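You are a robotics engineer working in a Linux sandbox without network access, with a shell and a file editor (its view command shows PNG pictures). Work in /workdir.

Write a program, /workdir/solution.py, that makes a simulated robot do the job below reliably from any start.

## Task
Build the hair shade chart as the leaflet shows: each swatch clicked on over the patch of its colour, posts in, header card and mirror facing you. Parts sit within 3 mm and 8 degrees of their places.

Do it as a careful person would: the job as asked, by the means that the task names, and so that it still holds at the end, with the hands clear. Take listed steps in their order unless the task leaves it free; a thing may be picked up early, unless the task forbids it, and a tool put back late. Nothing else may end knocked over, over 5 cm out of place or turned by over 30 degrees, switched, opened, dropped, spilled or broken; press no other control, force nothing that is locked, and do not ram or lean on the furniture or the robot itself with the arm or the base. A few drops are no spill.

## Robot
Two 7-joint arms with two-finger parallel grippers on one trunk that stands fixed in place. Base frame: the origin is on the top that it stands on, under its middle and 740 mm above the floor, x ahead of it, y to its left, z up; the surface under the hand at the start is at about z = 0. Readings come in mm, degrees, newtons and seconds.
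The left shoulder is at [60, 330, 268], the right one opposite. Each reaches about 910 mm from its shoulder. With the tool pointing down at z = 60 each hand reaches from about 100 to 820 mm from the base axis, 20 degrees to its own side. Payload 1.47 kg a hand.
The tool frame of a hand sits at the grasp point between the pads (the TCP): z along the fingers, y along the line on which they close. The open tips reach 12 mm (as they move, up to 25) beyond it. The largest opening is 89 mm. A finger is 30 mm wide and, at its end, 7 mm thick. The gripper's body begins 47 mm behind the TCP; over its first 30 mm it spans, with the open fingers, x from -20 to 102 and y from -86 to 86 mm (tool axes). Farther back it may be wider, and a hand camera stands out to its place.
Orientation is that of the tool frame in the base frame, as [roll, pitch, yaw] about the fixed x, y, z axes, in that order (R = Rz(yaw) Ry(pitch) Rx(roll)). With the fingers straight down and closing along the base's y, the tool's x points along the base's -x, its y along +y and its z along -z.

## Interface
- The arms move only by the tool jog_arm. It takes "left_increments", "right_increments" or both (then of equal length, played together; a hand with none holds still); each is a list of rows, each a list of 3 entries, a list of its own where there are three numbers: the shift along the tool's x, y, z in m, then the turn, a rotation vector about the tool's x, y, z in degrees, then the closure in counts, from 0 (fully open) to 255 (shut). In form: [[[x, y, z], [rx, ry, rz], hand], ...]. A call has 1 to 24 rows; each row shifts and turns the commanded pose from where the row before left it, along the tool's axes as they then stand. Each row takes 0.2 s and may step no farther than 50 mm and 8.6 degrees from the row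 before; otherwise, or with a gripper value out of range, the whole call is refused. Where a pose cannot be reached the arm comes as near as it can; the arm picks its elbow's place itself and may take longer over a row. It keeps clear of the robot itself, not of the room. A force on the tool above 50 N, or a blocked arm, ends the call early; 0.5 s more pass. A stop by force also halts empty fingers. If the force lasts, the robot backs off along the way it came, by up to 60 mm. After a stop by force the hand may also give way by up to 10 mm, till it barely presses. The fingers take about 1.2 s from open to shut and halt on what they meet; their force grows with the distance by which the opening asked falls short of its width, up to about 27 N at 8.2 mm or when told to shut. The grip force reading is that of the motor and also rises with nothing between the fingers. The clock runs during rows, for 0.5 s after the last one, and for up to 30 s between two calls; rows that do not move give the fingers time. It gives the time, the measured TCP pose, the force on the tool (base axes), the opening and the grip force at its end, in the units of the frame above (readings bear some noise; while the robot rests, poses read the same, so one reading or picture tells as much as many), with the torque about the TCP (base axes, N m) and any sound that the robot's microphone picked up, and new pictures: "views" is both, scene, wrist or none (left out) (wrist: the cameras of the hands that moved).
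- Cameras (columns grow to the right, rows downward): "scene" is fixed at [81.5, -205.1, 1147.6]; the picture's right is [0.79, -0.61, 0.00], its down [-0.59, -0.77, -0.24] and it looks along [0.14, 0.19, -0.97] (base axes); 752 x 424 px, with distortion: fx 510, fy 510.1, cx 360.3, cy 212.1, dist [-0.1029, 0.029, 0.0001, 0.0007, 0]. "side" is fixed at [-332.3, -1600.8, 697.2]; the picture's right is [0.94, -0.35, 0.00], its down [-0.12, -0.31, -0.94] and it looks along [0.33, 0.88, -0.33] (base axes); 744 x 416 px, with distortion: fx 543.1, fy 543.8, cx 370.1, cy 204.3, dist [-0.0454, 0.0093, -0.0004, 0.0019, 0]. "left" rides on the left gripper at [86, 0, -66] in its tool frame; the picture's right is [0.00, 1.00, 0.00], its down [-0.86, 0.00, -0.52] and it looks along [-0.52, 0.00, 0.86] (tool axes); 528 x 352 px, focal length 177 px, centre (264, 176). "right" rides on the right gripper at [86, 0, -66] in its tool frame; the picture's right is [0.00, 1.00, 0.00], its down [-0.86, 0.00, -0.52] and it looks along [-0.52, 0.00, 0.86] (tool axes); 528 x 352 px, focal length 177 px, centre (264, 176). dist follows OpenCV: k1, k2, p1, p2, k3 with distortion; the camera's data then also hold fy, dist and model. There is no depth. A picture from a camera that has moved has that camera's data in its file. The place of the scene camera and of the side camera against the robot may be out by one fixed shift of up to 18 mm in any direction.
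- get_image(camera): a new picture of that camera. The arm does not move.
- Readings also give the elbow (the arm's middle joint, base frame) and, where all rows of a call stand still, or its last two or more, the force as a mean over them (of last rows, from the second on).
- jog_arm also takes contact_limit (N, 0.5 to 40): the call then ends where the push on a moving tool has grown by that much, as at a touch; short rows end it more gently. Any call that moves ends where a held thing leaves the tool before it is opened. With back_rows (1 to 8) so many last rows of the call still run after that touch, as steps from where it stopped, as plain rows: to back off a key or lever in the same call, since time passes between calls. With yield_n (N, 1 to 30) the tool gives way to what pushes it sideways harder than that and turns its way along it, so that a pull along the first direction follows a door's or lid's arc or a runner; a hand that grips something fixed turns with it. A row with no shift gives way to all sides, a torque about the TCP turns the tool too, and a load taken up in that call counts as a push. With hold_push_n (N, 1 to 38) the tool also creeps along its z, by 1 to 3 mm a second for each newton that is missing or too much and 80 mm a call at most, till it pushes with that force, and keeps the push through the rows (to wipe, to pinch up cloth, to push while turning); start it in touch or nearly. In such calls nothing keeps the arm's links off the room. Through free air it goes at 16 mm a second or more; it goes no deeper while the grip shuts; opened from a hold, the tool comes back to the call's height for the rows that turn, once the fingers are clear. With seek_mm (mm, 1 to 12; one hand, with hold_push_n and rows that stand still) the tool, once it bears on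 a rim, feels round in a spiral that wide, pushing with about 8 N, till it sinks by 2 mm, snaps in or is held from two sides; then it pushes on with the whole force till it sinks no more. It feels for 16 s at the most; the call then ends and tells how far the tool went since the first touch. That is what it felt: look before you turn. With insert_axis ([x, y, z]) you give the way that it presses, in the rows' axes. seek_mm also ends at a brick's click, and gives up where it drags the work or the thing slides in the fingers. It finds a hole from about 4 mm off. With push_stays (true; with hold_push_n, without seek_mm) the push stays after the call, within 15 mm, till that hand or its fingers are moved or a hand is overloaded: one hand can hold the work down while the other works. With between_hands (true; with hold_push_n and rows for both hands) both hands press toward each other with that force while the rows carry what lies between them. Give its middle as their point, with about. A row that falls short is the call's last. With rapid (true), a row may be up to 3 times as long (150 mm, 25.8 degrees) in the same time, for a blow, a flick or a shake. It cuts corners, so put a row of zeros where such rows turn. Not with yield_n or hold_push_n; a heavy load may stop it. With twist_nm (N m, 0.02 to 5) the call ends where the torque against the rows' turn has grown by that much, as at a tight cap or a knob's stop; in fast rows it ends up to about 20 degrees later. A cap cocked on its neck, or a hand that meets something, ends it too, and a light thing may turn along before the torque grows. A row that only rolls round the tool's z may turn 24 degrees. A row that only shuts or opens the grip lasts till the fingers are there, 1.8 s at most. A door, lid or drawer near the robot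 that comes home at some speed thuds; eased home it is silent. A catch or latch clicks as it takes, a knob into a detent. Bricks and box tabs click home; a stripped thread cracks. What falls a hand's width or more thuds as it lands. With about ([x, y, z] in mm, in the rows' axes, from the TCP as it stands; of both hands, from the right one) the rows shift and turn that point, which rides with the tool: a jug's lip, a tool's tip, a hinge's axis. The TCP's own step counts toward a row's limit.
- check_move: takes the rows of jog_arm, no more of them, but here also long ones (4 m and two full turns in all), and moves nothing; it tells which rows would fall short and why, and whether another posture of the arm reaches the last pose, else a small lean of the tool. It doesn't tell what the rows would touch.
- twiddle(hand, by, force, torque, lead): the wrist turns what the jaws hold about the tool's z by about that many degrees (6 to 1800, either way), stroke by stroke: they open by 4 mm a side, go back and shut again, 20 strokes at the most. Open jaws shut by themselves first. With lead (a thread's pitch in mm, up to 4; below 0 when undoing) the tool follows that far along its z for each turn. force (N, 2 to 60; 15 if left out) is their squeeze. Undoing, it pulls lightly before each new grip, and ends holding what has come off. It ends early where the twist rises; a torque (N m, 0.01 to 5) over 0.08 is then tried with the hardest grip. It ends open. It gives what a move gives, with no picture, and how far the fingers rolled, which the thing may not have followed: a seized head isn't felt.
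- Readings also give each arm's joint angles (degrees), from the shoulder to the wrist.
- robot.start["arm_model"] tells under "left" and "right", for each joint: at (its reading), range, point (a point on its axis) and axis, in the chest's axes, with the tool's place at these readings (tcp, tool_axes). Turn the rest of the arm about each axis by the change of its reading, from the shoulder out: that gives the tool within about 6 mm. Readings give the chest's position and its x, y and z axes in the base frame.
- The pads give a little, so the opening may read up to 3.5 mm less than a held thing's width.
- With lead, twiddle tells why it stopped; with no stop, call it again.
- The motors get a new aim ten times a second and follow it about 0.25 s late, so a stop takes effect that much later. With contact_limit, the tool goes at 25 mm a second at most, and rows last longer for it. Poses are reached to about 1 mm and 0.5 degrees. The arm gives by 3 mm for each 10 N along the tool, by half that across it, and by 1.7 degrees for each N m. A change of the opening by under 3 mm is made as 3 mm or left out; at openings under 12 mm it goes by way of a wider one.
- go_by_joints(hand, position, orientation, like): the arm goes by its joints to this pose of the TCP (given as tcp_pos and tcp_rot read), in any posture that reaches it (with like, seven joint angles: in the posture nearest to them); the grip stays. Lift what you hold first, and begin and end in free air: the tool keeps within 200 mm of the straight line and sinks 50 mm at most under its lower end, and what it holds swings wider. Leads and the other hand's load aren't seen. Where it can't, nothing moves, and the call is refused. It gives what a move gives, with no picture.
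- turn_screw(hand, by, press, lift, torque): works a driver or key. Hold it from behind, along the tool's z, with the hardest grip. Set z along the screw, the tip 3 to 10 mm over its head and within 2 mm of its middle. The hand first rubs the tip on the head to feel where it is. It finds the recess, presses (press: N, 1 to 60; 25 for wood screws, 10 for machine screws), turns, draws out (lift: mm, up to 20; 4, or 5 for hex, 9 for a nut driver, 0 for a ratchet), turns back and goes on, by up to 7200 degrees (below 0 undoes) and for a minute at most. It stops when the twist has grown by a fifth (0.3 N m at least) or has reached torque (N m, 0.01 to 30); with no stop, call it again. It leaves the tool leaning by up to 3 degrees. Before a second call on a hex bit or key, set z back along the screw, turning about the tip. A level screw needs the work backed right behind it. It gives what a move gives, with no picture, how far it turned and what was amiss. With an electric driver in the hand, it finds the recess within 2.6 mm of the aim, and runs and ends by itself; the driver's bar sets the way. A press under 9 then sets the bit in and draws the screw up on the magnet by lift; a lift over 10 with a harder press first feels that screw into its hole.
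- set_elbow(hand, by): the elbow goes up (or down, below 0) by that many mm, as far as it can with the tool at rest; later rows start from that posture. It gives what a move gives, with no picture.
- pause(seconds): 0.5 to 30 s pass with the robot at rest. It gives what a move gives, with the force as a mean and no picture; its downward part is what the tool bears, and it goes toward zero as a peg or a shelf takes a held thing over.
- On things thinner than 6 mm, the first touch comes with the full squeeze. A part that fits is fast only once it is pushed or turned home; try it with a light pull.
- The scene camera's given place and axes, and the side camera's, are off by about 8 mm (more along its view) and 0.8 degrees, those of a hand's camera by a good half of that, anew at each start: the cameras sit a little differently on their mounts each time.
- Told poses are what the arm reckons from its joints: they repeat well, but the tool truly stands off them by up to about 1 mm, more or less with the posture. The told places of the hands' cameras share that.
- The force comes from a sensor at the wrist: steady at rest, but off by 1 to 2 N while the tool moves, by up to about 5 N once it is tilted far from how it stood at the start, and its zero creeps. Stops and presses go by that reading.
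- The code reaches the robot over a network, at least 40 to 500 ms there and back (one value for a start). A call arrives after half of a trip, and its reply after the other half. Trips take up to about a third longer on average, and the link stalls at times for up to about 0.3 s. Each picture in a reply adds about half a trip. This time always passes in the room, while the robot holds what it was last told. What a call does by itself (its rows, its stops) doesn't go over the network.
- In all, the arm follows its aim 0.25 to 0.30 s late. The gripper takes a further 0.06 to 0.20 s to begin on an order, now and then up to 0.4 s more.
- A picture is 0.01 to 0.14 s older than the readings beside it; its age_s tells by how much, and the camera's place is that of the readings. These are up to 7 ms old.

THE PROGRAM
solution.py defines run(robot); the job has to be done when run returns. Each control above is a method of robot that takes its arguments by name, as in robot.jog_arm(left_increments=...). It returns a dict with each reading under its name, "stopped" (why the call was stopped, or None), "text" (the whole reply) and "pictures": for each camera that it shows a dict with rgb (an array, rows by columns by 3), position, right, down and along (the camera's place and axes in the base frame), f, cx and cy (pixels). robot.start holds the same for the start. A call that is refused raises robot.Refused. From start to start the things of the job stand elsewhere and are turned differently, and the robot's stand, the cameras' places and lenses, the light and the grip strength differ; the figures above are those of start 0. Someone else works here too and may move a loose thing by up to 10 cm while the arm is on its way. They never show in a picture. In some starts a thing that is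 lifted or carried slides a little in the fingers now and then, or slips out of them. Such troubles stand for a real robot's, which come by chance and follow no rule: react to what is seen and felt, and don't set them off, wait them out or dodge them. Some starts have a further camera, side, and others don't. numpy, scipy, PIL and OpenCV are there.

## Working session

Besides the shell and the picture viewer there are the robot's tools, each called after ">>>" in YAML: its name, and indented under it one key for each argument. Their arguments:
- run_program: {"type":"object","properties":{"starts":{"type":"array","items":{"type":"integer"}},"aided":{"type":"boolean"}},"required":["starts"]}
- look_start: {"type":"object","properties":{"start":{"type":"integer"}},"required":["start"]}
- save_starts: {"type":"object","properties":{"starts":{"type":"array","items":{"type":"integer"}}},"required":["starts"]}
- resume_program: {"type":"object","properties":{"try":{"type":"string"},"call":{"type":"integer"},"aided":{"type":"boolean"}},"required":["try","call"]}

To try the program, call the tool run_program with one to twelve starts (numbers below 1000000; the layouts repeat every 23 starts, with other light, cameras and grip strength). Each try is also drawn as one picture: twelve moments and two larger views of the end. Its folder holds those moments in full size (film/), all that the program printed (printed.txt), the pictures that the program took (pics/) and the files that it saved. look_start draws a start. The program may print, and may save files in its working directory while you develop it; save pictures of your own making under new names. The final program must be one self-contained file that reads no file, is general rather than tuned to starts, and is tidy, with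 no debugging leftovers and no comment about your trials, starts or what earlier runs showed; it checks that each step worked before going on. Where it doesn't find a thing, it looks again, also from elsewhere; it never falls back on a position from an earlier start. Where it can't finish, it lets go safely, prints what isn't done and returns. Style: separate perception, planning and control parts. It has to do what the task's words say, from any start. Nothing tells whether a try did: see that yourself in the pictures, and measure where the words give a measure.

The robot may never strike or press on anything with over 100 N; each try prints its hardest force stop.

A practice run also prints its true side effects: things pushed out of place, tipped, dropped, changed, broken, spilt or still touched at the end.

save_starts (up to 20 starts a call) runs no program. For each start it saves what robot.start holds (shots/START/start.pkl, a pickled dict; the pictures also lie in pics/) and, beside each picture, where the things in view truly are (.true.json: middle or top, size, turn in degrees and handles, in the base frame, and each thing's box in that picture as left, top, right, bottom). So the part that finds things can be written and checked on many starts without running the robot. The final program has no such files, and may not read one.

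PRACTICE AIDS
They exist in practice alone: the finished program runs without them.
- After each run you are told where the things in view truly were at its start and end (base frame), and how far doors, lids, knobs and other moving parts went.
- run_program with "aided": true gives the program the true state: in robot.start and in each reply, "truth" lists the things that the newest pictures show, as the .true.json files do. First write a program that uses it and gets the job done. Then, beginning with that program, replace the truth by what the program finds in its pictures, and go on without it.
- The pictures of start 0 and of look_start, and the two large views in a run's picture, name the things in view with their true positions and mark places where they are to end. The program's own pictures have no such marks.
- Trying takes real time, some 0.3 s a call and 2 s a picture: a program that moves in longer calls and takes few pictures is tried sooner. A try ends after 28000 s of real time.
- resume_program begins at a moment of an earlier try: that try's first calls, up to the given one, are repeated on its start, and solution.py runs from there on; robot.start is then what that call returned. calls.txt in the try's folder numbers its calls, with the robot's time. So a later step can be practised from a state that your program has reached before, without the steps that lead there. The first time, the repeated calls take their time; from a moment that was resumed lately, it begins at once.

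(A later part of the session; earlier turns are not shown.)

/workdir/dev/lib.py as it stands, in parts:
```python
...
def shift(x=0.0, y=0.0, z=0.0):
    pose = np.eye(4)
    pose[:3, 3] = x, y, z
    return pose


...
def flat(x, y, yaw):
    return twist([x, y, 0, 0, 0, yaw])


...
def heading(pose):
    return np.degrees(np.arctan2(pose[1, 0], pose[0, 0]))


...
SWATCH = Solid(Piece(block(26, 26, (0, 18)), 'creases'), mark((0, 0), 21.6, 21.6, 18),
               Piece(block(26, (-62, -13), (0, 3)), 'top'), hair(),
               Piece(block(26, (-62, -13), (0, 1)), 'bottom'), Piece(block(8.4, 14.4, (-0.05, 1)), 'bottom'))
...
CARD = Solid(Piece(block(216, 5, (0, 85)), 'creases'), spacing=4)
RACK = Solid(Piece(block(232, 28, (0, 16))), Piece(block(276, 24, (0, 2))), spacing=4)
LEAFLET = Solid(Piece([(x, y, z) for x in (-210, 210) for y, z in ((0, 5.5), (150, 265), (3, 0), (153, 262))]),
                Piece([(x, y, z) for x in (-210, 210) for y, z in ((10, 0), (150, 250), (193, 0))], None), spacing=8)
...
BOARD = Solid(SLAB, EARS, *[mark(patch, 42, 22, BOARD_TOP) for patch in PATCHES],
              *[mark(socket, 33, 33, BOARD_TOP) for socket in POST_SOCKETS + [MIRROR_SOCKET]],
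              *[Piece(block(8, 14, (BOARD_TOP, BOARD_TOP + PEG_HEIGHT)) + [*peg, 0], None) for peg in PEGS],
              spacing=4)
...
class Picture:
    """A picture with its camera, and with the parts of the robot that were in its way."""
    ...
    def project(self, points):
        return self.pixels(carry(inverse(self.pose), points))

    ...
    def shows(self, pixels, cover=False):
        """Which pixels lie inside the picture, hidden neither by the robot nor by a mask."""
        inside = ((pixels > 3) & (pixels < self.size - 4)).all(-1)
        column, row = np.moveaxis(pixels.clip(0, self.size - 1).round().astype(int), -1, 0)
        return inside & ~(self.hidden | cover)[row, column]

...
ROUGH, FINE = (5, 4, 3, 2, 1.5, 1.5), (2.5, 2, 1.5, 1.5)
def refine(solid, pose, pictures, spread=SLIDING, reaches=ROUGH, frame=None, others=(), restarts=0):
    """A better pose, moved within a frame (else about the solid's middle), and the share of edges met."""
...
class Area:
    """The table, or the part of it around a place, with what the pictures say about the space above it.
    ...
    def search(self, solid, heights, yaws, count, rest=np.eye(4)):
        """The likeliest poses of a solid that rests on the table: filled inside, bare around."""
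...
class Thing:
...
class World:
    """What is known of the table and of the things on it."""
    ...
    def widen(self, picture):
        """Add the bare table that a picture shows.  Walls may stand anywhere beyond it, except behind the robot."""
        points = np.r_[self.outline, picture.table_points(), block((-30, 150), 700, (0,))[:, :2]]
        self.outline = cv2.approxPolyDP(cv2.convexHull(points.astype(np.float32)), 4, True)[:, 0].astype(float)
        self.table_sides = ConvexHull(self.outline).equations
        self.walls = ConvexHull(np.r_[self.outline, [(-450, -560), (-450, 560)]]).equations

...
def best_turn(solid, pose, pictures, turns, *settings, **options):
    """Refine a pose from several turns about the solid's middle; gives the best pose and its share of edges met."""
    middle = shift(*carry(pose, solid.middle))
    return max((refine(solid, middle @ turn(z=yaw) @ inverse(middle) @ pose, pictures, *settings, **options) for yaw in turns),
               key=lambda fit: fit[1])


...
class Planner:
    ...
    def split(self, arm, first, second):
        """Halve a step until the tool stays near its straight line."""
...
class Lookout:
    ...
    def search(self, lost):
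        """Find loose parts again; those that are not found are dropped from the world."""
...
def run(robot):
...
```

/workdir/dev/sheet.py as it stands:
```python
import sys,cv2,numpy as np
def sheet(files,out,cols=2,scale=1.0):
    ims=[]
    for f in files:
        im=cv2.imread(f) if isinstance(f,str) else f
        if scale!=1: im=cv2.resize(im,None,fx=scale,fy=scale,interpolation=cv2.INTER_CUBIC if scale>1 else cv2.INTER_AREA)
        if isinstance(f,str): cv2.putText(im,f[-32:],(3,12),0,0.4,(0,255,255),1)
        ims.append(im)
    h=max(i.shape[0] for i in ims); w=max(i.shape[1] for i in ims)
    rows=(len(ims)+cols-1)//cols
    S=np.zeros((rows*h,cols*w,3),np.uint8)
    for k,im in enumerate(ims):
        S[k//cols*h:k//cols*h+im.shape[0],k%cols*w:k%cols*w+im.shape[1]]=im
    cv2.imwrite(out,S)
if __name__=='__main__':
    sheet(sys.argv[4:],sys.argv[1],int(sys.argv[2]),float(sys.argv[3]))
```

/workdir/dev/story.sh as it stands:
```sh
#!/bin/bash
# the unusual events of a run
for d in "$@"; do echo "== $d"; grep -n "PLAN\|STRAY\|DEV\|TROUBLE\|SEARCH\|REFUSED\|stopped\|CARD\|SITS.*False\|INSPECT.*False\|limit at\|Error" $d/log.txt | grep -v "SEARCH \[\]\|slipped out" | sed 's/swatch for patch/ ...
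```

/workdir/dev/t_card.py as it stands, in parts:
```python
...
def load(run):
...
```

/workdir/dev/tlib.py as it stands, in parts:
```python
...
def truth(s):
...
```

```bash
cd /workdir && W=125 dev/story.sh runs/029_start{20,9,112,116,117} | grep -v "REFUSED\|SEARCH\|no clear way" | sed 's/^[0-9]*://; s/ \+/ /g' | cut -c1-110; grep -c "^parts" runs/029_*/log.txt | grep -v ":1$"
```

```text
== runs/029_start20
CARD [372.3 310.2 3.7] h-89.9 t4.6
CARD [372.4 310.1 4.2] h-90.0 t4.8
CARD [366.2 310.5 3.9] h-90.1 t0.5
PLAN sw 5 [ 49.1 -67.2 0. ] h-3.5 t0.0 left grip 20.5 lean 14 14 TAIL c14.4 -> [ -56.2 -101.5 0.1] h-48.5 t0.0
TROUBLE the fingers did not close on the sw 5
STRAY sw 5 [ 48.4 -66.4 0. ] h-3.3 t0.0 [0.0, 0.0, 1.0] 0.76 
STRAY sw 5 [ 48.5 -66.2 0. ] h-3.4 t0.0 [0.0, 0.0, 1.0] 0.8 
PLAN sw 5 [ 48.5 -66.2 0. ] h-3.4 t0.0 left grip 20.5 lean 21 21 TAIL c16.2 -> [ -56.2 -101.5 0.1] h-48.4 t0.0
TROUBLE the fingers did not close on the sw 5
STRAY sw 5 [ 48.6 -66.1 0. ] h-3.5 t0.0 [0.0, 0.0, 1.0] 0.76 
STRAY sw 5 [ 48.6 -66. 0. ] h-3.4 t0.0 [0.0, 0.0, 1.0] 0.8 
PLAN sw 5 [ 48.6 -66. 0. ] h-3.4 t0.0 left grip 20.5 lean 14 14 TAIL c20.4 -> [ -56.2 -101.5 0.1] h-48.4 t0.0
TROUBLE the fingers did not close on the sw 5
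STRAY sw 5 [ 48.4 -66.3 0. ] h-3.1 t0.0 [0.0, 0.0, 1.0] 0.78 
STRAY sw 5 [ 48.5 -66.2 0. ] h-3.3 t0.0 [0.0, 0.0, 1.0] 0.82 
PLAN sw 5 [ 48.5 -66.2 0. ] h-3.3 t0.0 left grip 20.5 lean 21 21 TAIL c22.2 -> [ -56.2 -101.5 0.1] h-48.3 t0.0
TROUBLE the fingers did not close on the sw 5
STRAY sw 5 [ 49.2 -66.5 0. ] h-3.7 t0.0 [0.0, 0.0, 1.0] 0.75 
STRAY sw 5 [ 49.2 -66.4 0. ] h-3.8 t0.0 [0.0, 0.0, 1.0] 0.8 
PLAN sw 5 [ 49.2 -66.4 0. ] h-3.8 t0.0 left grip 20.5 lean 0 0 TAIL c8.9 -> [ 47.1 -93.3 0.1] h-3.8 t0.0
PLAN sw 5 [ 47.1 -93.3 0.1] h-3.8 t0.0 left grip 26 lean 14 14 c12.5 -> [183.7 90. 18. ] h-90.0 t0.0
PLAN sw 8 [ 74.5 -241.8 0. ] h171.1 t0.0 left grip 20.5 lean 21 21 TAIL c20.8 -> [ -54.7 -103.3 0.1] h-53.9 t0
TROUBLE the fingers did not close on the sw 8
STRAY sw 8 [ 73.4 -241.8 0. ] h170.4 t0.0 [0.0, 0.0, 1.0] 0.84 
PLAN sw 8 [ 73.4 -241.8 0. ] h170.4 t0.0 left grip 20.5 lean 14 14 TAIL c15.5 -> [ 21.3 -113.7 0.1] h80.4 t0.0
TROUBLE the fingers did not close on the sw 8
STRAY sw 8 [ 75.7 -241.3 -0.3] h172.0 t6.1 [-0.11, -0.01, 0.99] 0.71 
STRAY sw 8 [ 73.4 -241.7 0. ] h170.2 t0.0 [0.0, 0.0, 1.0] 0.76 
PLAN sw 8 [ 73.4 -241.7 0. ] h170.2 t0.0 left grip 20.5 lean 22 21 TAIL c20.1 -> [ 31.4 -97.7 0.1] h35.2 t0.0
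TROUBLE the fingers did not close on the sw 8
STRAY sw 8 [ 72.4 -241. 0. ] h169.3 t0.0 [0.0, 0.0, 1.0] 0.73 
STRAY sw 8 [ 73.3 -241.5 0. ] h170.4 t0.0 [0.0, 0.0, 1.0] 0.72 
PLAN sw 8 [ 73.3 -241.5 0. ] h170.4 t0.0 left grip 20.5 lean 15 14 TAIL c21.6 -> [ 21.3 -113.7 0.1] h80.4 t0.0
TROUBLE the fingers did not close on the sw 8
STRAY sw 8 [ 73. -241.6 0. ] h170.6 t0.0 [0.0, 0.0, 1.0] 0.84 
PLAN sw 8 [ 73. -241.6 0. ] h170.6 t0.0 left grip 0 lean 15 15 DRAG c17.0 -> [ 83.6 -231. 0. ] h170.6 t0.0
STRAY sw 8 [ 83.3 -235.5 0. ] h171.2 t0.0 [0.0, 0.0, 1.0] 0.79 
STRAY sw 8 [ 82.3 -235.5 0. ] h170.2 t0.0 [0.0, 0.0, 1.0] 0.82 
PLAN header card [366.2 310.5 3.9] h-90.1 t0.5 left grip 5 lean 0 0 c3.3 -> [337.6 -10. 41.5] h-90.0 t0.0
== runs/029_start9
CARD [413.1 459.1 3.8] h-89.9 t0.7
 #145 316s go r [328.7 -78.5 98.5] w 0.0 [ -30. -39. 0. 53. -1. -15. -179.] stopped (right hand): the held th
TROUBLE the right arm was stopped on its way
STRAY sw 5 [323.1 -98.1 0. ] h68.6 t0.0 [0.0, 0.0, 1.0] 0.89 
PLAN sw 6 [216.1 299.3 0. ] h-141.9 t0.0 right grip 20.5 lean 27 28 TAIL c13.1 -> [310.3 375.7 0. ] h-141.9 t0
STRAY sw 6 [217.5 298.6 0. ] h-141.6 t0.0 [0.0, 0.0, 1.0] 0.89 
PLAN sw 6 [217.5 298.6 0. ] h-141.6 t0.0 right grip 20.5 lean 40 39 TAIL c18.7 -> [310.4 375.8 0.1] h-141.6 t0
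STRAY sw 6 [218.3 297.1 0. ] h-141.9 t0.0 [0.0, 0.0, 1.0] 0.9 
PLAN sw 6 [218.3 297.1 0. ] h-141.9 t0.0 right grip 20.5 lean 27 27 TAIL c19.1 -> [310.3 375.7 0. ] h-141.9 t0
STRAY sw 6 [219.3 296.1 0. ] h-142.1 t0.0 [0.0, 0.0, 1.0] 0.89 
PLAN sw 6 [219.3 296.1 0. ] h-142.1 t0.0 right grip 20.5 lean 14 14 TAIL c11.6 -> [292.2 370.6 0.1] h172.9 t0.
STRAY sw 6 [219.9 296.6 0. ] h-140.3 t0.0 [0.0, 0.0, 1.0] 0.9 
PLAN sw 6 [219.9 296.6 0. ] h-140.3 t0.0 right grip 20.5 lean 21 21 TAIL c13.9 -> [292.9 370.6 0.1] h174.7 t0.
TROUBLE the fingers did not close on the sw 6
STRAY sw 6 [220.2 296.7 0. ] h-140.7 t0.0 [0.0, 0.0, 1.0] 0.91 
PLAN sw 6 [220.2 296.7 0. ] h-140.7 t0.0 right grip 20.5 lean 14 14 TAIL c16.4 -> [292.8 370.6 0.1] h174.3 t0.
STRAY sw 6 [221.7 296.4 0. ] h-140.2 t0.0 [0.0, 0.0, 1.0] 0.89 
PLAN sw 6 [221.7 296.4 0. ] h-140.2 t0.0 right grip 20.5 lean 21 21 TAIL c17.0 -> [276.4 379.3 0.1] h129.8 t0.
STRAY sw 6 [222.2 296.3 0. ] h-140.4 t0.0 [0.0, 0.0, 1.0] 0.89 
PLAN sw 6 [222.2 296.3 0. ] h-140.4 t0.0 right grip 20.5 lean 14 14 TAIL c18.7 -> [292.9 370.6 0.1] h174.6 t0.
STRAY sw 6 [222.9 296.5 0. ] h-139.3 t0.0 [0.0, 0.0, 1.0] 0.91 
PLAN sw 6 [222.9 296.5 0. ] h-139.3 t0.0 right grip 20.5 lean 0 0 TAIL c7.6 -> [101.2 76.4 0.1] h-139.3 t0.0
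STRAY sw 6 [223.4 296.4 0. ] h-137.5 t0.0 [0.0, 0.0, 1.0] 0.87 
PLAN sw 6 [223.4 296.4 0. ] h-137.5 t0.0 right grip 20.5 lean 15 14 TAIL c15.2 -> [109.7 93.9 0.1] h-92.5 t0.0
STRAY sw 6 [224.1 296.4 0. ] h-137.0 t0.0 [0.0, 0.0, 1.0] 0.89 
PLAN sw 6 [224.1 296.4 0. ] h-137.0 t0.0 right grip 20.5 lean 0 0 TAIL c17.1 -> [109.7 94.1 0. ] h-92.0 t0.0
STRAY sw 6 [225.4 296.9 0. ] h-135.7 t0.0 [0.0, 0.0, 1.0] 0.9 
PLAN sw 6 [225.4 296.9 0. ] h-135.7 t0.0 right grip 20.5 lean 0 0 TAIL c19.6 -> [102.7 112.1 0.1] h-45.7 t0.0
TROUBLE the fingers did not close on the sw 6
STRAY sw 6 [226.2 297.8 0. ] h-133.9 t0.0 [0.0, 0.0, 1.0] 0.92 
PLAN sw 6 [226.2 297.8 0. ] h-133.9 t0.0 right grip 0 lean 14 14 DRAG c3.2 -> [226.2 377.8 0. ] h-133.9 t0.0
STRAY sw 6 [229.2 363.9 0. ] h-134.8 t0.0 [0.0, 0.0, 1.0] 0.88 
TROUBLE the fingers did not close on the sw 8
STRAY sw 8 [ 73. -99.7 0. ] h-9.5 t0.0 [0.0, 0.0, 1.0] 0.87 
STRAY post [ 479.2 -218.1 0. ] h-172.7 t0.0 [0.0, 0.0, 1.0] 0.93 
PLAN header card [413.1 459.1 3.8] h-89.9 t0.7 left grip 5 lean 0 0 c0.9 -> [386.5 139.8 41.5] h-90.0 t0.0
== runs/029_start112
CARD [366.5 309.2 3.9] h-90.1 t1.6
 #66 135s go l [282.1 89.3 102.9] w 0.0 stopped (left hand): the held thing left the tool; the commanded pose 
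TROUBLE the left arm was stopped on its way
STRAY sw 1 [247.5 24.7 38.1] h57.2 t11.9 [0.01, 0.21, -0.98] 0.85 
STRAY sw 1 [247.5 24.8 38.2] h57.0 t12.1 [-0.0, 0.21, -0.98] 0.85 
PLAN sw 1 [247.5 24.8 38.2] h57.0 t12.1 right grip 26 lean 33 61 c44.3 -> [240.9 216.9 15.4] h-78.0 t82.0
STRAY sw 1 [239.1 216.4 12.9] h-77.4 t90.0 [0.0, -1.0, -0.0] 0.86 
STRAY sw 1 [239.1 216.4 13.2] h-77.3 t89.9 [0.0, -1.0, -0.0] 0.84 
PLAN sw 1 [239.1 216.4 13.2] h-77.3 t89.9 right grip 26 lean 25 30 c31.1 -> [-85. 116.9 7.5] h147.7 t35.0
STRAY sw 1 [-86.9 113.4 0. ] h147.7 t0.0 [0.0, 0.0, 1.0] 0.95 
PLAN sw 5 [ 47.6 -66.7 0. ] h-3.9 t0.0 left grip 20.5 lean 14 14 TAIL c8.6 -> [ 44.6 -86. 0.1] h-3.9 t0.0
TROUBLE the fingers did not close on the sw 5
STRAY sw 5 [ 47.4 -66.1 0. ] h-3.5 t0.0 [0.0, 0.0, 1.0] 0.95 
PLAN sw 5 [ 47.4 -66.1 0. ] h-3.5 t0.0 left grip 20.5 lean 0 0 TAIL c9.9 -> [ 44.5 -86. 0.1] h-3.5 t0.0
PLAN sw 5 [ 44.5 -86. 0.1] h-3.5 t0.0 left grip 26 lean 14 14 c12.5 -> [182.8 90. 18. ] h-90.0 t0.0
PLAN sw 8 [ 72.6 -241.8 0. ] h170.7 t0.0 left grip 20.5 lean 21 21 TAIL c14.8 -> [ 18.8 -106.5 0.1] h80.7 t0.0
TROUBLE the fingers did not close on the sw 8
STRAY sw 8 [ 72.4 -242.3 0. ] h170.3 t0.0 [0.0, 0.0, 1.0] 0.94 
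PLAN sw 8 [ 72.4 -242.3 0. ] h170.3 t0.0 left grip 20.5 lean 14 15 TAIL c15.5 -> [ 18.8 -106.3 0. ] h80.3 t0.0
TROUBLE the fingers did not close on the sw 8
STRAY sw 8 [ 72. -242.3 0. ] h170.3 t0.0 [0.0, 0.0, 1.0] 0.94 
PLAN sw 8 [ 72. -242.3 0. ] h170.3 t0.0 left grip 20.5 lean 21 22 TAIL c20.6 -> [ 18.8 -106.3 0. ] h80.3 t0.0
TROUBLE the fingers did not close on the sw 8
STRAY sw 8 [ 71.7 -242.1 0. ] h170.1 t0.0 [0.0, 0.0, 1.0] 0.89 
PLAN sw 8 [ 71.7 -242.1 0. ] h170.1 t0.0 left grip 20.5 lean 15 14 TAIL c21.5 -> [ 18.8 -106.3 0.1] h80.1 t0.0
TROUBLE the fingers did not close on the sw 8
STRAY sw 8 [ 71.3 -242.3 0. ] h169.8 t0.0 [0.0, 0.0, 1.0] 0.95 
PLAN sw 8 [ 71.3 -242.3 0. ] h169.8 t0.0 left grip 0 lean 14 14 DRAG c17.0 -> [ 77. -228.4 0. ] h169.8 t0.0
STRAY sw 8 [ 78.2 -230.2 0. ] h169.7 t0.0 [0.0, 0.0, 1.0] 0.95 
PLAN header card [366.5 309.2 3.9] h-90.1 t1.6 right grip 5 lean 15 14 c3.3 -> [336.8 -9.9 41.5] h-90.0 t0.0
== runs/029_start116
CARD [470.3 310.3 4. ] h-89.9 t5.7
TROUBLE the fingers did not close on the sw 1
STRAY sw 1 [ 482. -221. 0.] h-162.1 t0.0 [0.0, 0.0, 1.0] 0.91 
STRAY sw 5 [ 142.8 -152.8 0. ] h-5.9 t0.0 [0.0, 0.0, 1.0] 0.95 
PLAN header card [470.3 310.3 4. ] h-89.9 t5.7 left grip 5 lean 5 0 c1.0 -> [437. -9.2 41.5] h-89.9 t0.0
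 #264 610s go l [436.8 -9.8 227.8] w 0.0 stopped (left hand): the held thing left the tool; the commanded pose
TROUBLE the left arm was stopped on its way
CARD False
CARD [440.5 -3. 41.6] h88.7 t5.8
PLAN header card [440.5 -3. 41.6] h88.7 t5.8 right grip 5 lean 5 0 c5.0 -> [437. -9.2 41.5] h-89.9 t0.0
TROUBLE the fingers did not close on the header card
CARD False
CARD [445.3 -3.5 41.6] h-90.6 t1.3
PLAN header card [445.3 -3.5 41.6] h-90.6 t1.3 right grip 5 lean 1 0 c11.7 -> [437. -9.2 41.5] h-89.9 t0.0
TROUBLE the fingers did not close on the header card
CARD False
CARD [445.6 -3.2 41.6] h-90.2 t1.0
PLAN header card [445.6 -3.2 41.6] h-90.2 t1.0 left grip 5 lean 0 0 c11.5 -> [437. -9.2 41.5] h-89.9 t0.0
TROUBLE the fingers did not close on the header card
CARD False
CARD [443.3 -2.1 41.6] h90.8 t1.9
PLAN header card [443.3 -2.1 41.6] h90.8 t1.9 right grip 5 lean 15 14 c6.8 -> [437. -9.2 41.5] h-89.9 t0.0
TROUBLE the fingers did not close on the header card
CARD False
CARD [442.4 -4.2 41.6] h-90.4 t1.5
PLAN header card [442.4 -4.2 41.6] h-90.4 t1.5 right grip 5 lean 15 14 c12.1 -> [437. -9.2 41.5] h-89.9 t0.0
TROUBLE the fingers did not close on the header card
CARD False
CARD [443.1 -4.3 41.6] h-90.2 t0.6
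PLAN header card [443.1 -4.3 41.6] h-90.2 t0.6 right grip 5 lean 15 14 c11.5 -> [437. -9.2 41.5] h-89.9 t0.0
TROUBLE the fingers did not close on the header card
CARD False
CARD [448.7 -3.9 41.7] h-89.8 t1.1
PLAN header card [448.7 -3.9 41.7] h-89.8 t1.1 right grip 5 lean 15 14 c15.6 -> [437. -9.2 41.5] h-89.9 t0.0
TROUBLE the fingers did not close on the header card
CARD False
CARD [442.9 -4.3 41.6] h-90.3 t1.0
PLAN header card [442.9 -4.3 41.6] h-90.3 t1.0 left grip 5 lean 15 14 c12.0 -> [437. -9.2 41.5] h-89.9 t0.0
TROUBLE the fingers did not close on the header card
CARD False
CARD [442.5 -3.2 41.5] h-90.8 t0.3
PLAN header card [442.5 -3.2 41.5] h-90.8 t0.3 left grip 5 lean 15 14 c8.7 -> [437. -9.2 41.5] h-89.9 t0.0
TROUBLE the fingers did not close on the header card
CARD False
CARD [447.6 -5.1 41.7] h-89.0 t0.4
PLAN header card [447.6 -5.1 41.7] h-89.0 t0.4 left grip 5 lean 15 14 c15.4 -> [437. -9.2 41.5] h-89.9 t0.0
TROUBLE the fingers did not close on the header card
CARD False
CARD [444.1 -3.7 41.6] h90.5 t1.0
PLAN header card [444.1 -3.7 41.6] h90.5 t1.0 left grip 5 lean 15 14 c13.5 -> [437. -9.2 41.5] h-89.9 t0.0
TROUBLE the fingers did not close on the header card
CARD False
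CARD [449. -3.9 41.7] h-90.2 t2.1
PLAN header card [449. -3.9 41.7] h-90.2 t2.1 right grip 5 lean 2 0 c16.6 -> [437. -9.2 41.5] h-89.9 t0.0
TROUBLE the fingers did not close on the header card
CARD False
CARD False
TROUBLE the header card is lost
CARD False
CARD [440.1 -13.1 41.5] h-90.8 t6.3
PLAN header card [440.1 -13.1 41.5] h-90.8 t6.3 right grip 5 lean 6 0 c12.2 -> [437. -9.2 41.5] h-89.9 t0.0
TROUBLE the fingers did not close on the header card
CARD False
CARD False
TROUBLE the header card is lost
== runs/029_start117
CARD [693.9 310.8 4.1] h-134.9 t3.7
TROUBLE the fingers did not close on the sw 8
STRAY sw 8 [ 198.6 -278.3 0. ] h-156.3 t0.0 [0.0, 0.0, 1.0] 0.89 
PLAN sw 8 [ 198.6 -278.3 0. ] h-156.3 t0.0 left grip 20.5 lean 39 39 TAIL c21.3 -> [ 224.3 -158.6 0.1] h-156.3
STRAY sw 8 [ 200.5 -279.5 0. ] h-157.0 t0.0 [0.0, 0.0, 1.0] 0.83 
PLAN sw 8 [ 200.5 -279.5 0. ] h-157.0 t0.0 left grip 20.5 lean 27 27 TAIL c13.0 -> [ 205.3 -158.9 0. ] h158.0 
TROUBLE the fingers did not close on the sw 8
STRAY sw 8 [ 200.5 -279.4 0. ] h-156.6 t0.0 [0.0, 0.0, 1.0] 0.78 
STRAY sw 8 [ 200.6 -279.6 0. ] h-156.5 t0.0 [0.0, 0.0, 1.0] 0.8 
PLAN sw 8 [ 200.6 -279.6 0. ] h-156.5 t0.0 left grip 20.5 lean 28 28 TAIL c13.8 -> [ 205.5 -158.9 0.1] h158.5 
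TROUBLE the fingers did not close on the sw 8
STRAY sw 8 [ 200.1 -279.9 0. ] h-156.9 t0.0 [0.0, 0.0, 1.0] 0.84 
PLAN sw 8 [ 200.1 -279.9 0. ] h-156.9 t0.0 left grip 20.5 lean 27 27 TAIL c19.3 -> [ 205.3 -158.9 0.1] h158.1 
TROUBLE the fingers did not close on the sw 8
STRAY sw 8 [ 200.3 -279.6 0. ] h-156.4 t0.0 [0.0, 0.0, 1.0] 0.79 
STRAY sw 8 [ 200.7 -279.8 0. ] h-156.5 t0.0 [0.0, 0.0, 1.0] 0.81 
PLAN sw 8 [ 200.7 -279.8 0. ] h-156.5 t0.0 left grip 20.5 lean 28 28 TAIL c20.2 -> [ 205.5 -158.9 0. ] h158.5 
TROUBLE the fingers did not close on the sw 8
STRAY sw 8 [ 200.3 -280. 0. ] h-156.7 t0.0 [0.0, 0.0, 1.0] 0.84 
PLAN sw 8 [ 200.3 -280. 0. ] h-156.7 t0.0 left grip 20.5 lean 21 21 TAIL c22.4 -> [ 205.4 -158.9 0.1] h158.3 t
TROUBLE the fingers did not close on the sw 8
STRAY sw 8 [ 200. -279.9 0. ] h-156.9 t0.0 [0.0, 0.0, 1.0] 0.84 
PLAN sw 8 [ 200. -279.9 0. ] h-156.9 t0.0 left grip 0 lean 0 0 DRAG c1.6 -> [ 210.6 -269.3 0. ] h-156.9 t0.0
STRAY sw 8 [ 209.3 -272.1 0. ] h-156.9 t0.0 [0.0, 0.0, 1.0] 0.85 
PLAN sw 8 [ 209.3 -272.1 0. ] h-156.9 t0.0 left grip 26 lean 15 15 c13.0 -> [ 224. -158.7 0. ] h-156.9 t0.0
PLAN header card [693.9 310.8 4.1] h-134.9 t3.7 left grip 5 lean 3 0 c1.6 -> [443.3 108.3 41.5] h-135.0 t0.0
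runs/029_start20/log.txt:3
```

```bash
cd /workdir && python - <<'E'
import re,glob
for f in sorted(glob.glob('/workdir/runs/029_*/log.txt')):
    L=open(f).read().split('\n')
    out=[]
    for i,l in enumerate(L):
        if 'TAIL' in l:
            j=next(k for k in range(i,len(L)) if "contact_limit': 5" in L[k])
            w=lambda l:(re.search(r' w ([\d.]+)',l) or [0,'-'])[1]
            out.append(f"{l.split('lean')[1].split()[0]}:{w(L[j+1])}>{w(L[j+2])}")
    if out: print(f.split('/')[-2],' '.join(out))
E
grep -n "^parts" runs/029_start20/log.txt | sed 's/ \+/ /g; s/0\. \] h/h/g; s/ t0.0//g' | cut -c1-700; grep "^clutter" runs/029_start20/log.txt | cut -c1-400
```

```text
029_start11 28:26.0>-
029_start112 14:26.0>- 0:19.6>19.6 21:26.0>- 14:26.0>- 21:26.0>- 15:26.0>-
029_start117 39:18.1>0.0 27:25.9>- 28:25.5>- 27:25.9>- 28:24.8>- 21:25.9>-
029_start17 22:26.1>- 28:0.0>-
029_start20 14:25.9>- 21:25.9>- 14:25.9>- 21:25.9>- 0:19.7>19.7 21:25.9>- 14:25.9>- 22:25.9>- 15:25.9>-
029_start9 27:19.5>0.0 40:18.2>0.0 27:18.2>0.0 14:18.9>0.0 21:17.9>- 14:18.9>0.0 21:18.9>0.0 14:18.9>0.0 0:20.5>0.0 15:18.2>0.0 0:19.8>0.0 0:17.6>-
50:parts [('post', '[ 530.2 -381.4 h113.0'), ('swatch', '[ 73.1 -240.5 h169.5'), ('post', '[ 301.2 -221.2 h18.0'), ('mirror', '[ 211. -182.3 h67.3'), ('swatch', '[ 49.2 -67. h-3.4'), ('swatch', '[ 434.9 -447.2 h-3.4'), ('swatch', '[ 81.1 173. h-70.9'), ('swatch', '[ 289.6 -285. h88.5'), ('swatch', '[519. 230.5 h142.2'), ('swatch', '[450.9 179.6 h-142.7')]
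93:parts [('post', '[ 530. -381.4 h112.3'), ('swatch', '[ 74.2 -241.7 h170.6'), ('post', '[ 301.2 -221.6 h109.7'), ('swatch', '[ 49.4 -67.2 h-3.5'), ('swatch', '[ 435.4 -447.5 h-3.8'), ('mirror', '[ 211.1 -182.5 h67.9'), ('swatch', '[ 289.5 -286. h82.6'), ('swatch', '[448.6 177. h-146.0'), ('swatch', '[ 82. 172.3 h-71.2'), ('swatch', '[518.3 229.8 h142.1')]
140:parts [('post', '[ 530.1 -381.4 h112.1'), ('swatch', '[ 74.3 -241.7 h170.8'), ('post', '[ 301.1 -221.6 h110.3'), ('swatch', '[ 49.3 -67.1 h-3.6'), ('mirror', '[ 211.1 -182.4 h68.0'), ('swatch', '[ 435.5 -447.4 h-3.9'), ('swatch', '[517.1 231.1 h141.1'), ('swatch', '[ 82.1 171.9 h-71.5'), ('swatch', '[448.7 177. h-145.8'), ('swatch', '[ 289.6 -286.9 h82.8')]
clutter [(array([ 527.5, -633.8]), array([ 659.5, -477.8])), (array([243.5, 350.2]), array([271.5, 382.2]))]
```

```bash
cd /workdir && cat > dev/t_survey.py <<'E'
from tlib import *
import os
def survey_pictures(run,first=True):
    log=open(f'/workdir/runs/{run}/log.txt').read()
    head=log.split('\nparts')[0] if first else log.split('\nclutter')[0]; n=int(re.findall(r'picture (\d+)',head)[-1])+1
    raw=pickle.load(open(f'/workdir/runs/{run}/pictures.pkl','rb'))
    errs={a[1]:a[4] for a in raw if a[1]}
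    w=World(); P=[]
    for a in raw[:n]:
        p=Picture(*a[:4],errs[a[1]] if a[1] else a[4]); w.widen(p)
        if a[1]: P.append(p)
    b=re.findall(r'calib .*?\] \[(.*?)\] h(\S+)',log)[-1]; w.board=Thing('board',BOARD,flat(*np.array(b[0].split()[:2],float),float(b[1])))
    T=truth(int(run.split('start')[1])); D=dict(T)
    w.things=[w.board,Thing('leaflet',LEAFLET,D['leaflet']),Thing('rack',RACK,D['card']@shift(z=-4)),Thing('card',CARD,D['card'])]
    return w,P,T
if __name__=='__main__':
    w,P,T=survey_pictures('029_start20'); print(len(P)); sil=dict(T)['silver']
    area=Area(w,P,w.things,3)
    for score,pose in area.search(SWATCH,(8,),range(0,360,15),14):
        p2,met=best_turn(SWATCH,pose,P,(0,180),(6,6,0,0,0,15),ROUGH[2:],others=w.things)
        print(round(score,2),round(met,2),pose[:2,3].round(),round(heading(pose)),p2[:2,3].round(),round(heading(p2)))
    print('true',sil[:2,3],heading(sil),refine(SWATCH,sil,P)[1])
    ims=[]
    for p in sorted(P,key=lambda p:np.linalg.norm(p.eye-sil[:3,3])):
        uv=p.project(sil[None,:3,3])
        if p.shows(uv)[0] and len(ims)<12:
            c=tuple(map(float,uv[0])); ims+=[cv2.resize(cv2.getRectSubPix(im,(70,70),c),None,fx=3,fy=3,interpolation=cv2.INTER_CUBIC) for im in (p.rgb[:,:,::-1].astype(np.uint8),np.dstack([(p.foreign*255).astype(np.uint8)]*3))]
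    sheet(ims,'/tmp/s.png',6)
E
OMP_NUM_THREADS=1 python dev/t_survey.py
```

```text
16
0.92 0.63 [256. 368.] -45 [258. 367.] -52
0.92 0.64 [ 79. 171.] -75 [ 81. 172.] -72
0.9 0.7 [ 49. -66.] 0 [ 49. -67.] -3
0.9 0.65 [520. 230.] 150 [520. 231.] 142
0.9 0.65 [451. 180.] -135 [450. 179.] -138
0.9 0.69 [ 433. -447.] 0 [ 434. -447.] -3
0.87 0.66 [ 289. -289.] 90 [ 289. -286.] 83
0.86 0.75 [  73. -240.] 165 [  74. -241.] 171
0.79 0.41 [ 527. -382.] 105 [ 529. -382.] 111
0.76 0.42 [239. 348.] 135 [239. 350.] 131
0.73 0.43 [434. 200.] 45 [434. 199.] 40
0.71 0.45 [ 53. 167.] 105 [ 56. 167.] 107
0.68 0.44 [535. 251.] -45 [534. 251.] -40
0.66 0.51 [ 433. -471.] 165 [ 434. -473.] 171
true [259.57 365.74] -52.99999999999999 0.6399069226294357
```

View /tmp/s.png

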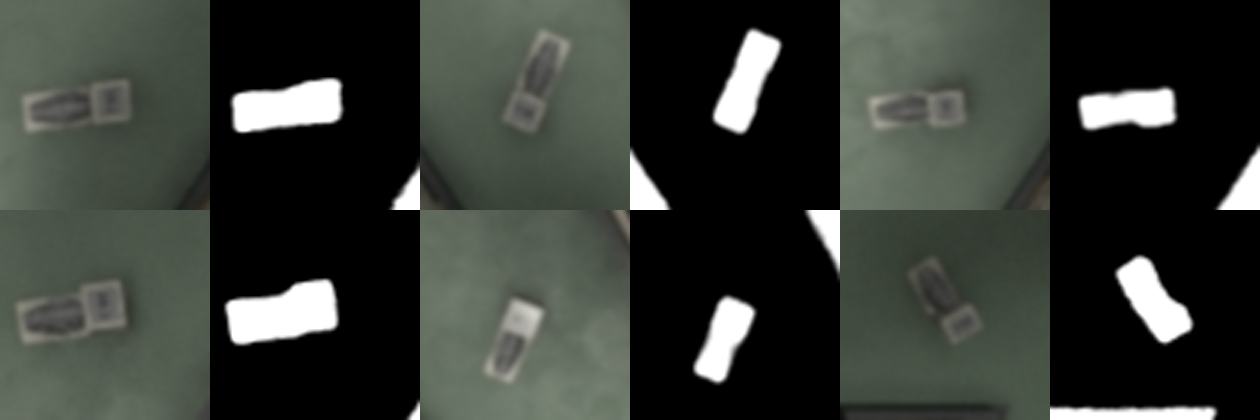

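```bash
cd /workdir && wc -l src/*.py && cat src/a_head.py src/b_shapes.py
```

```text
   173 src/a_head.py
    97 src/b_shapes.py
   151 src/c_picture.py
   141 src/c_search.py
    99 src/d_world.py
   197 src/d_xfind.py
   110 src/e_planning.py
   158 src/f_planner.py
   286 src/g_grips.py
   157 src/h_control.py
   202 src/i_lookout.py
   314 src/j_job.py
  2085 total
"""Assemble the hair shade chart with a two-armed robot.

The order is the leaflet's: back row of swatches, front row, the two posts, the
header card, the mirror.  The file has five parts: geometry, shapes, perception,
planning and control, with the job itself at the end.

Lengths are in mm and angles in degrees.  A pose is a 4 x 4 matrix.  The frames
of the board and of its parts have x to the right, y to the back and z up, with
the origin on the underside.
"""
from contextlib import suppress
from copy import copy
from dataclasses import dataclass, replace
from operator import itemgetter

import cv2
import numpy as np
from scipy.optimize import linear_sum_assignment
from scipy.sparse.csgraph import dijkstra
from scipy.spatial import ConvexHull
from scipy.spatial.distance import cdist
from scipy.spatial.transform import Rotation

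# =============================================================================
# Geometry
# =============================================================================


def shift(x=0.0, y=0.0, z=0.0):
    pose = np.eye(4)
    pose[:3, 3] = x, y, z
    return pose


def twist(step):
    """The pose for a shift (first three) and a rotation vector (last three)."""
    pose = shift(*step[:3])
    pose[:3, :3] = cv2.Rodrigues(np.radians(np.array(step[3:], float)))[0]
    return pose


def untwist(pose):
    return np.r_[pose[:3, 3], Rotation.from_matrix(pose[:3, :3]).as_rotvec(degrees=True)]


def turn(x=0.0, y=0.0, z=0.0):
    return twist([0, 0, 0, x, y, z])


def flat(x, y, yaw):
    return twist([x, y, 0, 0, 0, yaw])


def inverse(pose):
    back = np.eye(4)
    back[:3, :3] = pose[:3, :3].T
    back[:3, 3] = -pose[:3, :3].T @ pose[:3, 3]
    return back


def carry(pose, points):
    return np.asarray(points, float) @ pose[:3, :3].T + pose[:3, 3]


def heading(pose):
    return np.degrees(np.arctan2(pose[1, 0], pose[0, 0]))


def apart(first, second):
    """Distance and angle between two poses."""
    step = untwist(inverse(first) @ second)
    return np.linalg.norm(step[:3]), np.linalg.norm(step[3:])


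def alike(first, second, distance, angle):
    return bool(np.less(apart(first, second), (distance, angle)).all())


def unit(vectors):
    return vectors / (np.linalg.norm(vectors, axis=-1, keepdims=True) + 1e-12)


def grid(*axes):
    """All combinations of the axes' values, one in each row."""
    return np.stack(np.meshgrid(*axes, indexing='ij'), -1).reshape(-1, len(axes)).astype(float)


def circle(radius, count):
    angles = np.linspace(0, 2 * np.pi, count, endpoint=False)
    return radius * np.c_[np.cos(angles), np.sin(angles)]


def block(xs, ys, zs):
    """Corners of a box; a single number stands for a size about zero."""
    return grid(*[(-side / 2, side / 2) if np.isscalar(side) else side for side in (xs, ys, zs)])


class Piece:
    """A convex body.

    Its edges show in a picture as 'outline' (against the background only), as
    'creases' (wherever they face the camera), as 'top' (those of the upper
    face), as 'bottom' (those of the lower face, from below) or not at all (None).
    """

    def __init__(self, corners, shows='outline'):
        self.corners, self.shows = np.asarray(corners, float), shows
        self.low, self.high = self.corners.min(0), self.corners.max(0)
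        hull = ConvexHull(self.corners)
        self.planes = hull.equations[np.unique(hull.equations.round(5) + 0.0, axis=0, return_index=True)[1]]
        self.edges = []
        for face, neighbours in enumerate(hull.neighbors):
            for opposite, other in enumerate(neighbours):
                normals = hull.equations[[face, other], :3]
                if face < other and normals[0] @ normals[1] < 0.9999:
                    self.edges.append((self.corners[np.delete(hull.simplices[face], opposite)], normals))

    def entry(self, origin, rays):
        """How far along each ray it enters the piece; infinite for a miss."""
        slope = rays @ self.planes[:, :3].T
        reach = -(self.planes[:, :3] @ origin + self.planes[:, 3]) / np.where(slope == 0, 1e-12, slope)
        enters = np.where(slope < 0, reach, 0).max(-1)
        leaves = np.where(slope >= 0, reach, np.inf).min(-1)
        return np.where(enters < leaves, enters, np.inf)

    def gap(self, points):
        """The distance of points from the piece: exact for a box, else a lower bound."""
        by_faces = (points @ self.planes[:, :3].T + self.planes[:, 3]).max(-1)
        by_box = np.linalg.norm(points - points.clip(self.low, self.high), axis=-1)
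        return np.where(by_faces > 0, np.maximum(by_faces, by_box), by_faces)


class Solid:
    """A rigid shape made of convex pieces, with sample points along its edges."""

    def __init__(self, *pieces, spacing=2.0):
        self.pieces = pieces
        self.corners = np.concatenate([piece.corners for piece in pieces])
        self.low, self.high = self.corners.min(0), self.corners.max(0)
        self.middle = (self.low + self.high) / 2
        self.radius = np.linalg.norm(self.corners - self.middle, axis=1).max()
        samples = []
        for piece in pieces:
            for (start, end), normals in piece.edges if piece.shows else ():
                length = np.linalg.norm(end - start)
                if piece.shows == 'bottom':
                    normals = normals[normals[:, 2] < -0.99].repeat(2, 0)
                if length < 2 or not len(normals) or (piece.shows == 'top' and normals[:, 2].max() < 0.99):
                    continue
                count = max(1, int(length / spacing) - 1)
                for share in np.arange(1, count + 1) / (count + 1):
                    samples.append(np.r_[start + share * (end - start), (end - start) / length,
                                         normals.ravel(), piece.shows == 'outline'])
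        self.samples = np.array(samples).reshape(-1, 13)

    def entry(self, origin, rays):
        return np.min([piece.entry(origin, rays) for piece in self.pieces], 0)

    def gap(self, points):
        return np.min([piece.gap(points) for piece in self.pieces], 0)

    def seen_edges(self, eye):
        """Points and directions of the edges that show from a place in the solid's frame."""
        points, along = self.samples[:, :3], self.samples[:, 3:6]
        first, second, outline = self.samples[:, 6:9], self.samples[:, 9:12], self.samples[:, 12] > 0
        sight = unit(eye - points)
        front = np.stack([(first * sight).sum(1), (second * sight).sum(1)])
        shown = (front.max(0) > 0.05) & (~outline | (front.min(0) < 0))
        points, along, outline = points[shown], along[shown], outline[shown]
        beside = points + np.where(outline, 1.0, 0.2)[:, None] * unit(first + second)[shown]
        depth = self.entry(eye, beside - eye)
        free = np.where(outline, np.isinf(depth), depth > 0.995)
        return points[free], along[free]


# =============================================================================
# Shapes
# =============================================================================

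BOARD_TOP = 18.0
SOCKET_FLOOR = 6.0
PEG_HEIGHT = 8.0
PEGS = [(x, y) for y in (38, -54) for x in (-100, -46, 8, 62)]  # back row first, left to right
PATCHES = [(x, y - 30) for x, y in PEGS]
POST_SOCKETS = [(-112, 100), (112, 100)]
MIRROR_SOCKET = (113.3, -27)
POST_HEIGHT = 104.0
GROOVE_FLOOR = 35.5
CARD_SEAT = shift(0, POST_SOCKETS[0][1], SOCKET_FLOOR + GROOVE_FLOOR)  # on the board
CARD_SLOT = shift(z=4)  # in the rack
DISC = shift(0, 9.7, 67) @ turn(x=-28)  # the mirror's disc in the mirror's frame


def mark(centre, width, depth, level):
    """A rectangle drawn on a level face."""
    return Piece(block(width, depth, (level - 1, level + 0.05)) + [*centre, 0], 'top')


def hair():
    sections = ((-13, 8, 4), (-30, 11.5, 6), (-43, 10, 5), (-58, 5.5, 3))
    return Piece([(x * wide, y, 8 + z * high) for y, wide, high in sections for x, z in circle(1, 8)], None)


def disc():
    return Piece(carry(DISC, [(x, y, z) for y in (-3, 3) for x, z in circle(29, 36)]))


SWATCH = Solid(Piece(block(26, 26, (0, 18)), 'creases'), mark((0, 0), 21.6, 21.6, 18),
               Piece(block(26, (-62, -13), (0, 3)), 'top'), hair(),
               Piece(block(26, (-62, -13), (0, 1)), 'bottom'), Piece(block(8.4, 14.4, (-0.05, 1)), 'bottom'))
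FOOT = Piece(block(29.6, 29.6, (0, 12)), 'creases')
POST = Solid(FOOT, Piece(block(20, (-8, -3), (10, POST_HEIGHT))),
             Piece(block(20, (3, 8), (10, POST_HEIGHT))), Piece(block(6, 7, (10, POST_HEIGHT)), None))
MIRROR = Solid(FOOT, Piece(block(14, 9, (10, 45))), disc())
CARD = Solid(Piece(block(216, 5, (0, 85)), 'creases'), spacing=4)
RACK = Solid(Piece(block(232, 28, (0, 16))), Piece(block(276, 24, (0, 2))), spacing=4)
LEAFLET = Solid(Piece([(x, y, z) for x in (-210, 210) for y, z in ((0, 5.5), (150, 265), (3, 0), (153, 262))]),
                Piece([(x, y, z) for x in (-210, 210) for y, z in ((10, 0), (150, 250), (193, 0))], None), spacing=8)
SLAB, EARS = Piece(block(276, 250, (0, BOARD_TOP)), 'top'), Piece(block(320, 24, (0, 3)), None)
BOARD = Solid(SLAB, EARS, *[mark(patch, 42, 22, BOARD_TOP) for patch in PATCHES],
              *[mark(socket, 33, 33, BOARD_TOP) for socket in POST_SOCKETS + [MIRROR_SOCKET]],
              *[Piece(block(8, 14, (BOARD_TOP, BOARD_TOP + PEG_HEIGHT)) + [*peg, 0], None) for peg in PEGS],
              spacing=4)
PART_COUNTS = {SWATCH: len(PEGS), POST: len(POST_SOCKETS), MIRROR: 1}

# The right arm stretched upright, from its foot: link, two ends and radius of each capsule.
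ARM_CAPSULES = (
    (0, (0, 0, 0), (0, 0, 0), 64), (0, (-70, 0, 20), (-70, 0, 20), 25), (0, (0, 0, 50), (0, 0, 210), 50),
    (1, (0, -5, 268), (0, -5, 268), 52),
    (2, (0, 72, 268), (0, 60, 340), 50), (2, (0, 35, 380), (0, 0, 430), 50),
    (3, (15, 0, 470), (52, 30, 561), 52),
    (4, (52, -15, 561), (52, -60, 561), 55), (4, (0, -55, 630), (-25, 0, 700), 46),
    (5, (-25, 0, 750), (-25, -50, 850), 42), (5, (-25, -50, 903), (-25, -50, 903), 42),
    (6, (-25, 10, 903), (-105, 0, 900), 45), (6, (-101, 0, 945), (-101, 0, 980), 42))
# The camera mast between the arms: foot, bracket, pole and head.
MAST_CAPSULES = (((0, 0, 15), (0, 0, 15), 48), ((-110, 0, 85), (25, 0, 80), 33),
                 ((-20, 0, 120), (-165, 0, 700), 30), ((-140, 0, 760), (-150, 0, 880), 80))


def beads(start, end, radius):
    """Spheres (x, y, z, radius) that fill a capsule."""
    count = int(np.ceil(np.linalg.norm(np.subtract(end, start)) / max(radius, 6))) + 1
    return np.c_[np.linspace(start, end, count), np.full(count, radius)]


def finger_tip(opening):
    """How far the fingers reach beyond the TCP."""
    return np.interp(opening, (0, 16, 26, 37, 54, 72, 89), (24.5, 25.5, 25.4, 24.7, 22.5, 18.4, 12.7))


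def hand_spheres(opening):
    """Spheres (x, y, z, radius) that fill the hand, in the tool frame."""
    tip, half, knuckle = finger_tip(opening), opening / 2, 52 + 0.26 * opening
    side = [beads((-15, y, tip - 1), (15, y, tip - 1), 1) for y in (half + 1, half + 6)]
    side += [beads((x, half + 3.5, tip - 6), (x, half + 3.5, tip - 14), 3.5) for x in (-12.5, 0, 12.5)]
    side += [beads((x, half + 5.5, tip - 22), (x, half + 5.5, tip - 44), 5.5) for x in (-10.5, 10.5)]
    side += [beads((0, half + 14, tip - 46), (0, knuckle, tip - 77), 12),
             beads((0, knuckle - 6, tip - 90), (0, 40, -100), 12),
             np.array([(0, 30, -69, 24), (0, 22, -105, 32)])]
    side = np.concatenate(side)
    middle = [(0, 0, -69, 24), (0, 0, -140, 44), (-42, 0, -99, 26), (93, 0, -78, 26), (72, 0, -100, 16), (50, 0, -118, 16)]
    return np.concatenate([side, side * [1, -1, 1, 1], middle])


def hand_pieces(opening):
    """Corners of the convex pieces of the hand that its own camera sees, in the tool frame."""
    tip, half, knuckle = finger_tip(opening), opening / 2, 52 + 0.26 * opening
    side = [block(32, (half, half + 7), (tip - 17, tip)), block(32, (half, half + 12), (tip - 50, tip - 17)),
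            np.r_[block(28, (half + 2, half + 24), (tip - 50, tip - 38)), block(28, (14, knuckle + 14), (-70, -58))]]
    return side + [corners * [1, -1, 1] for corners in side] + [block(50, 112, (-80, -45))]
```

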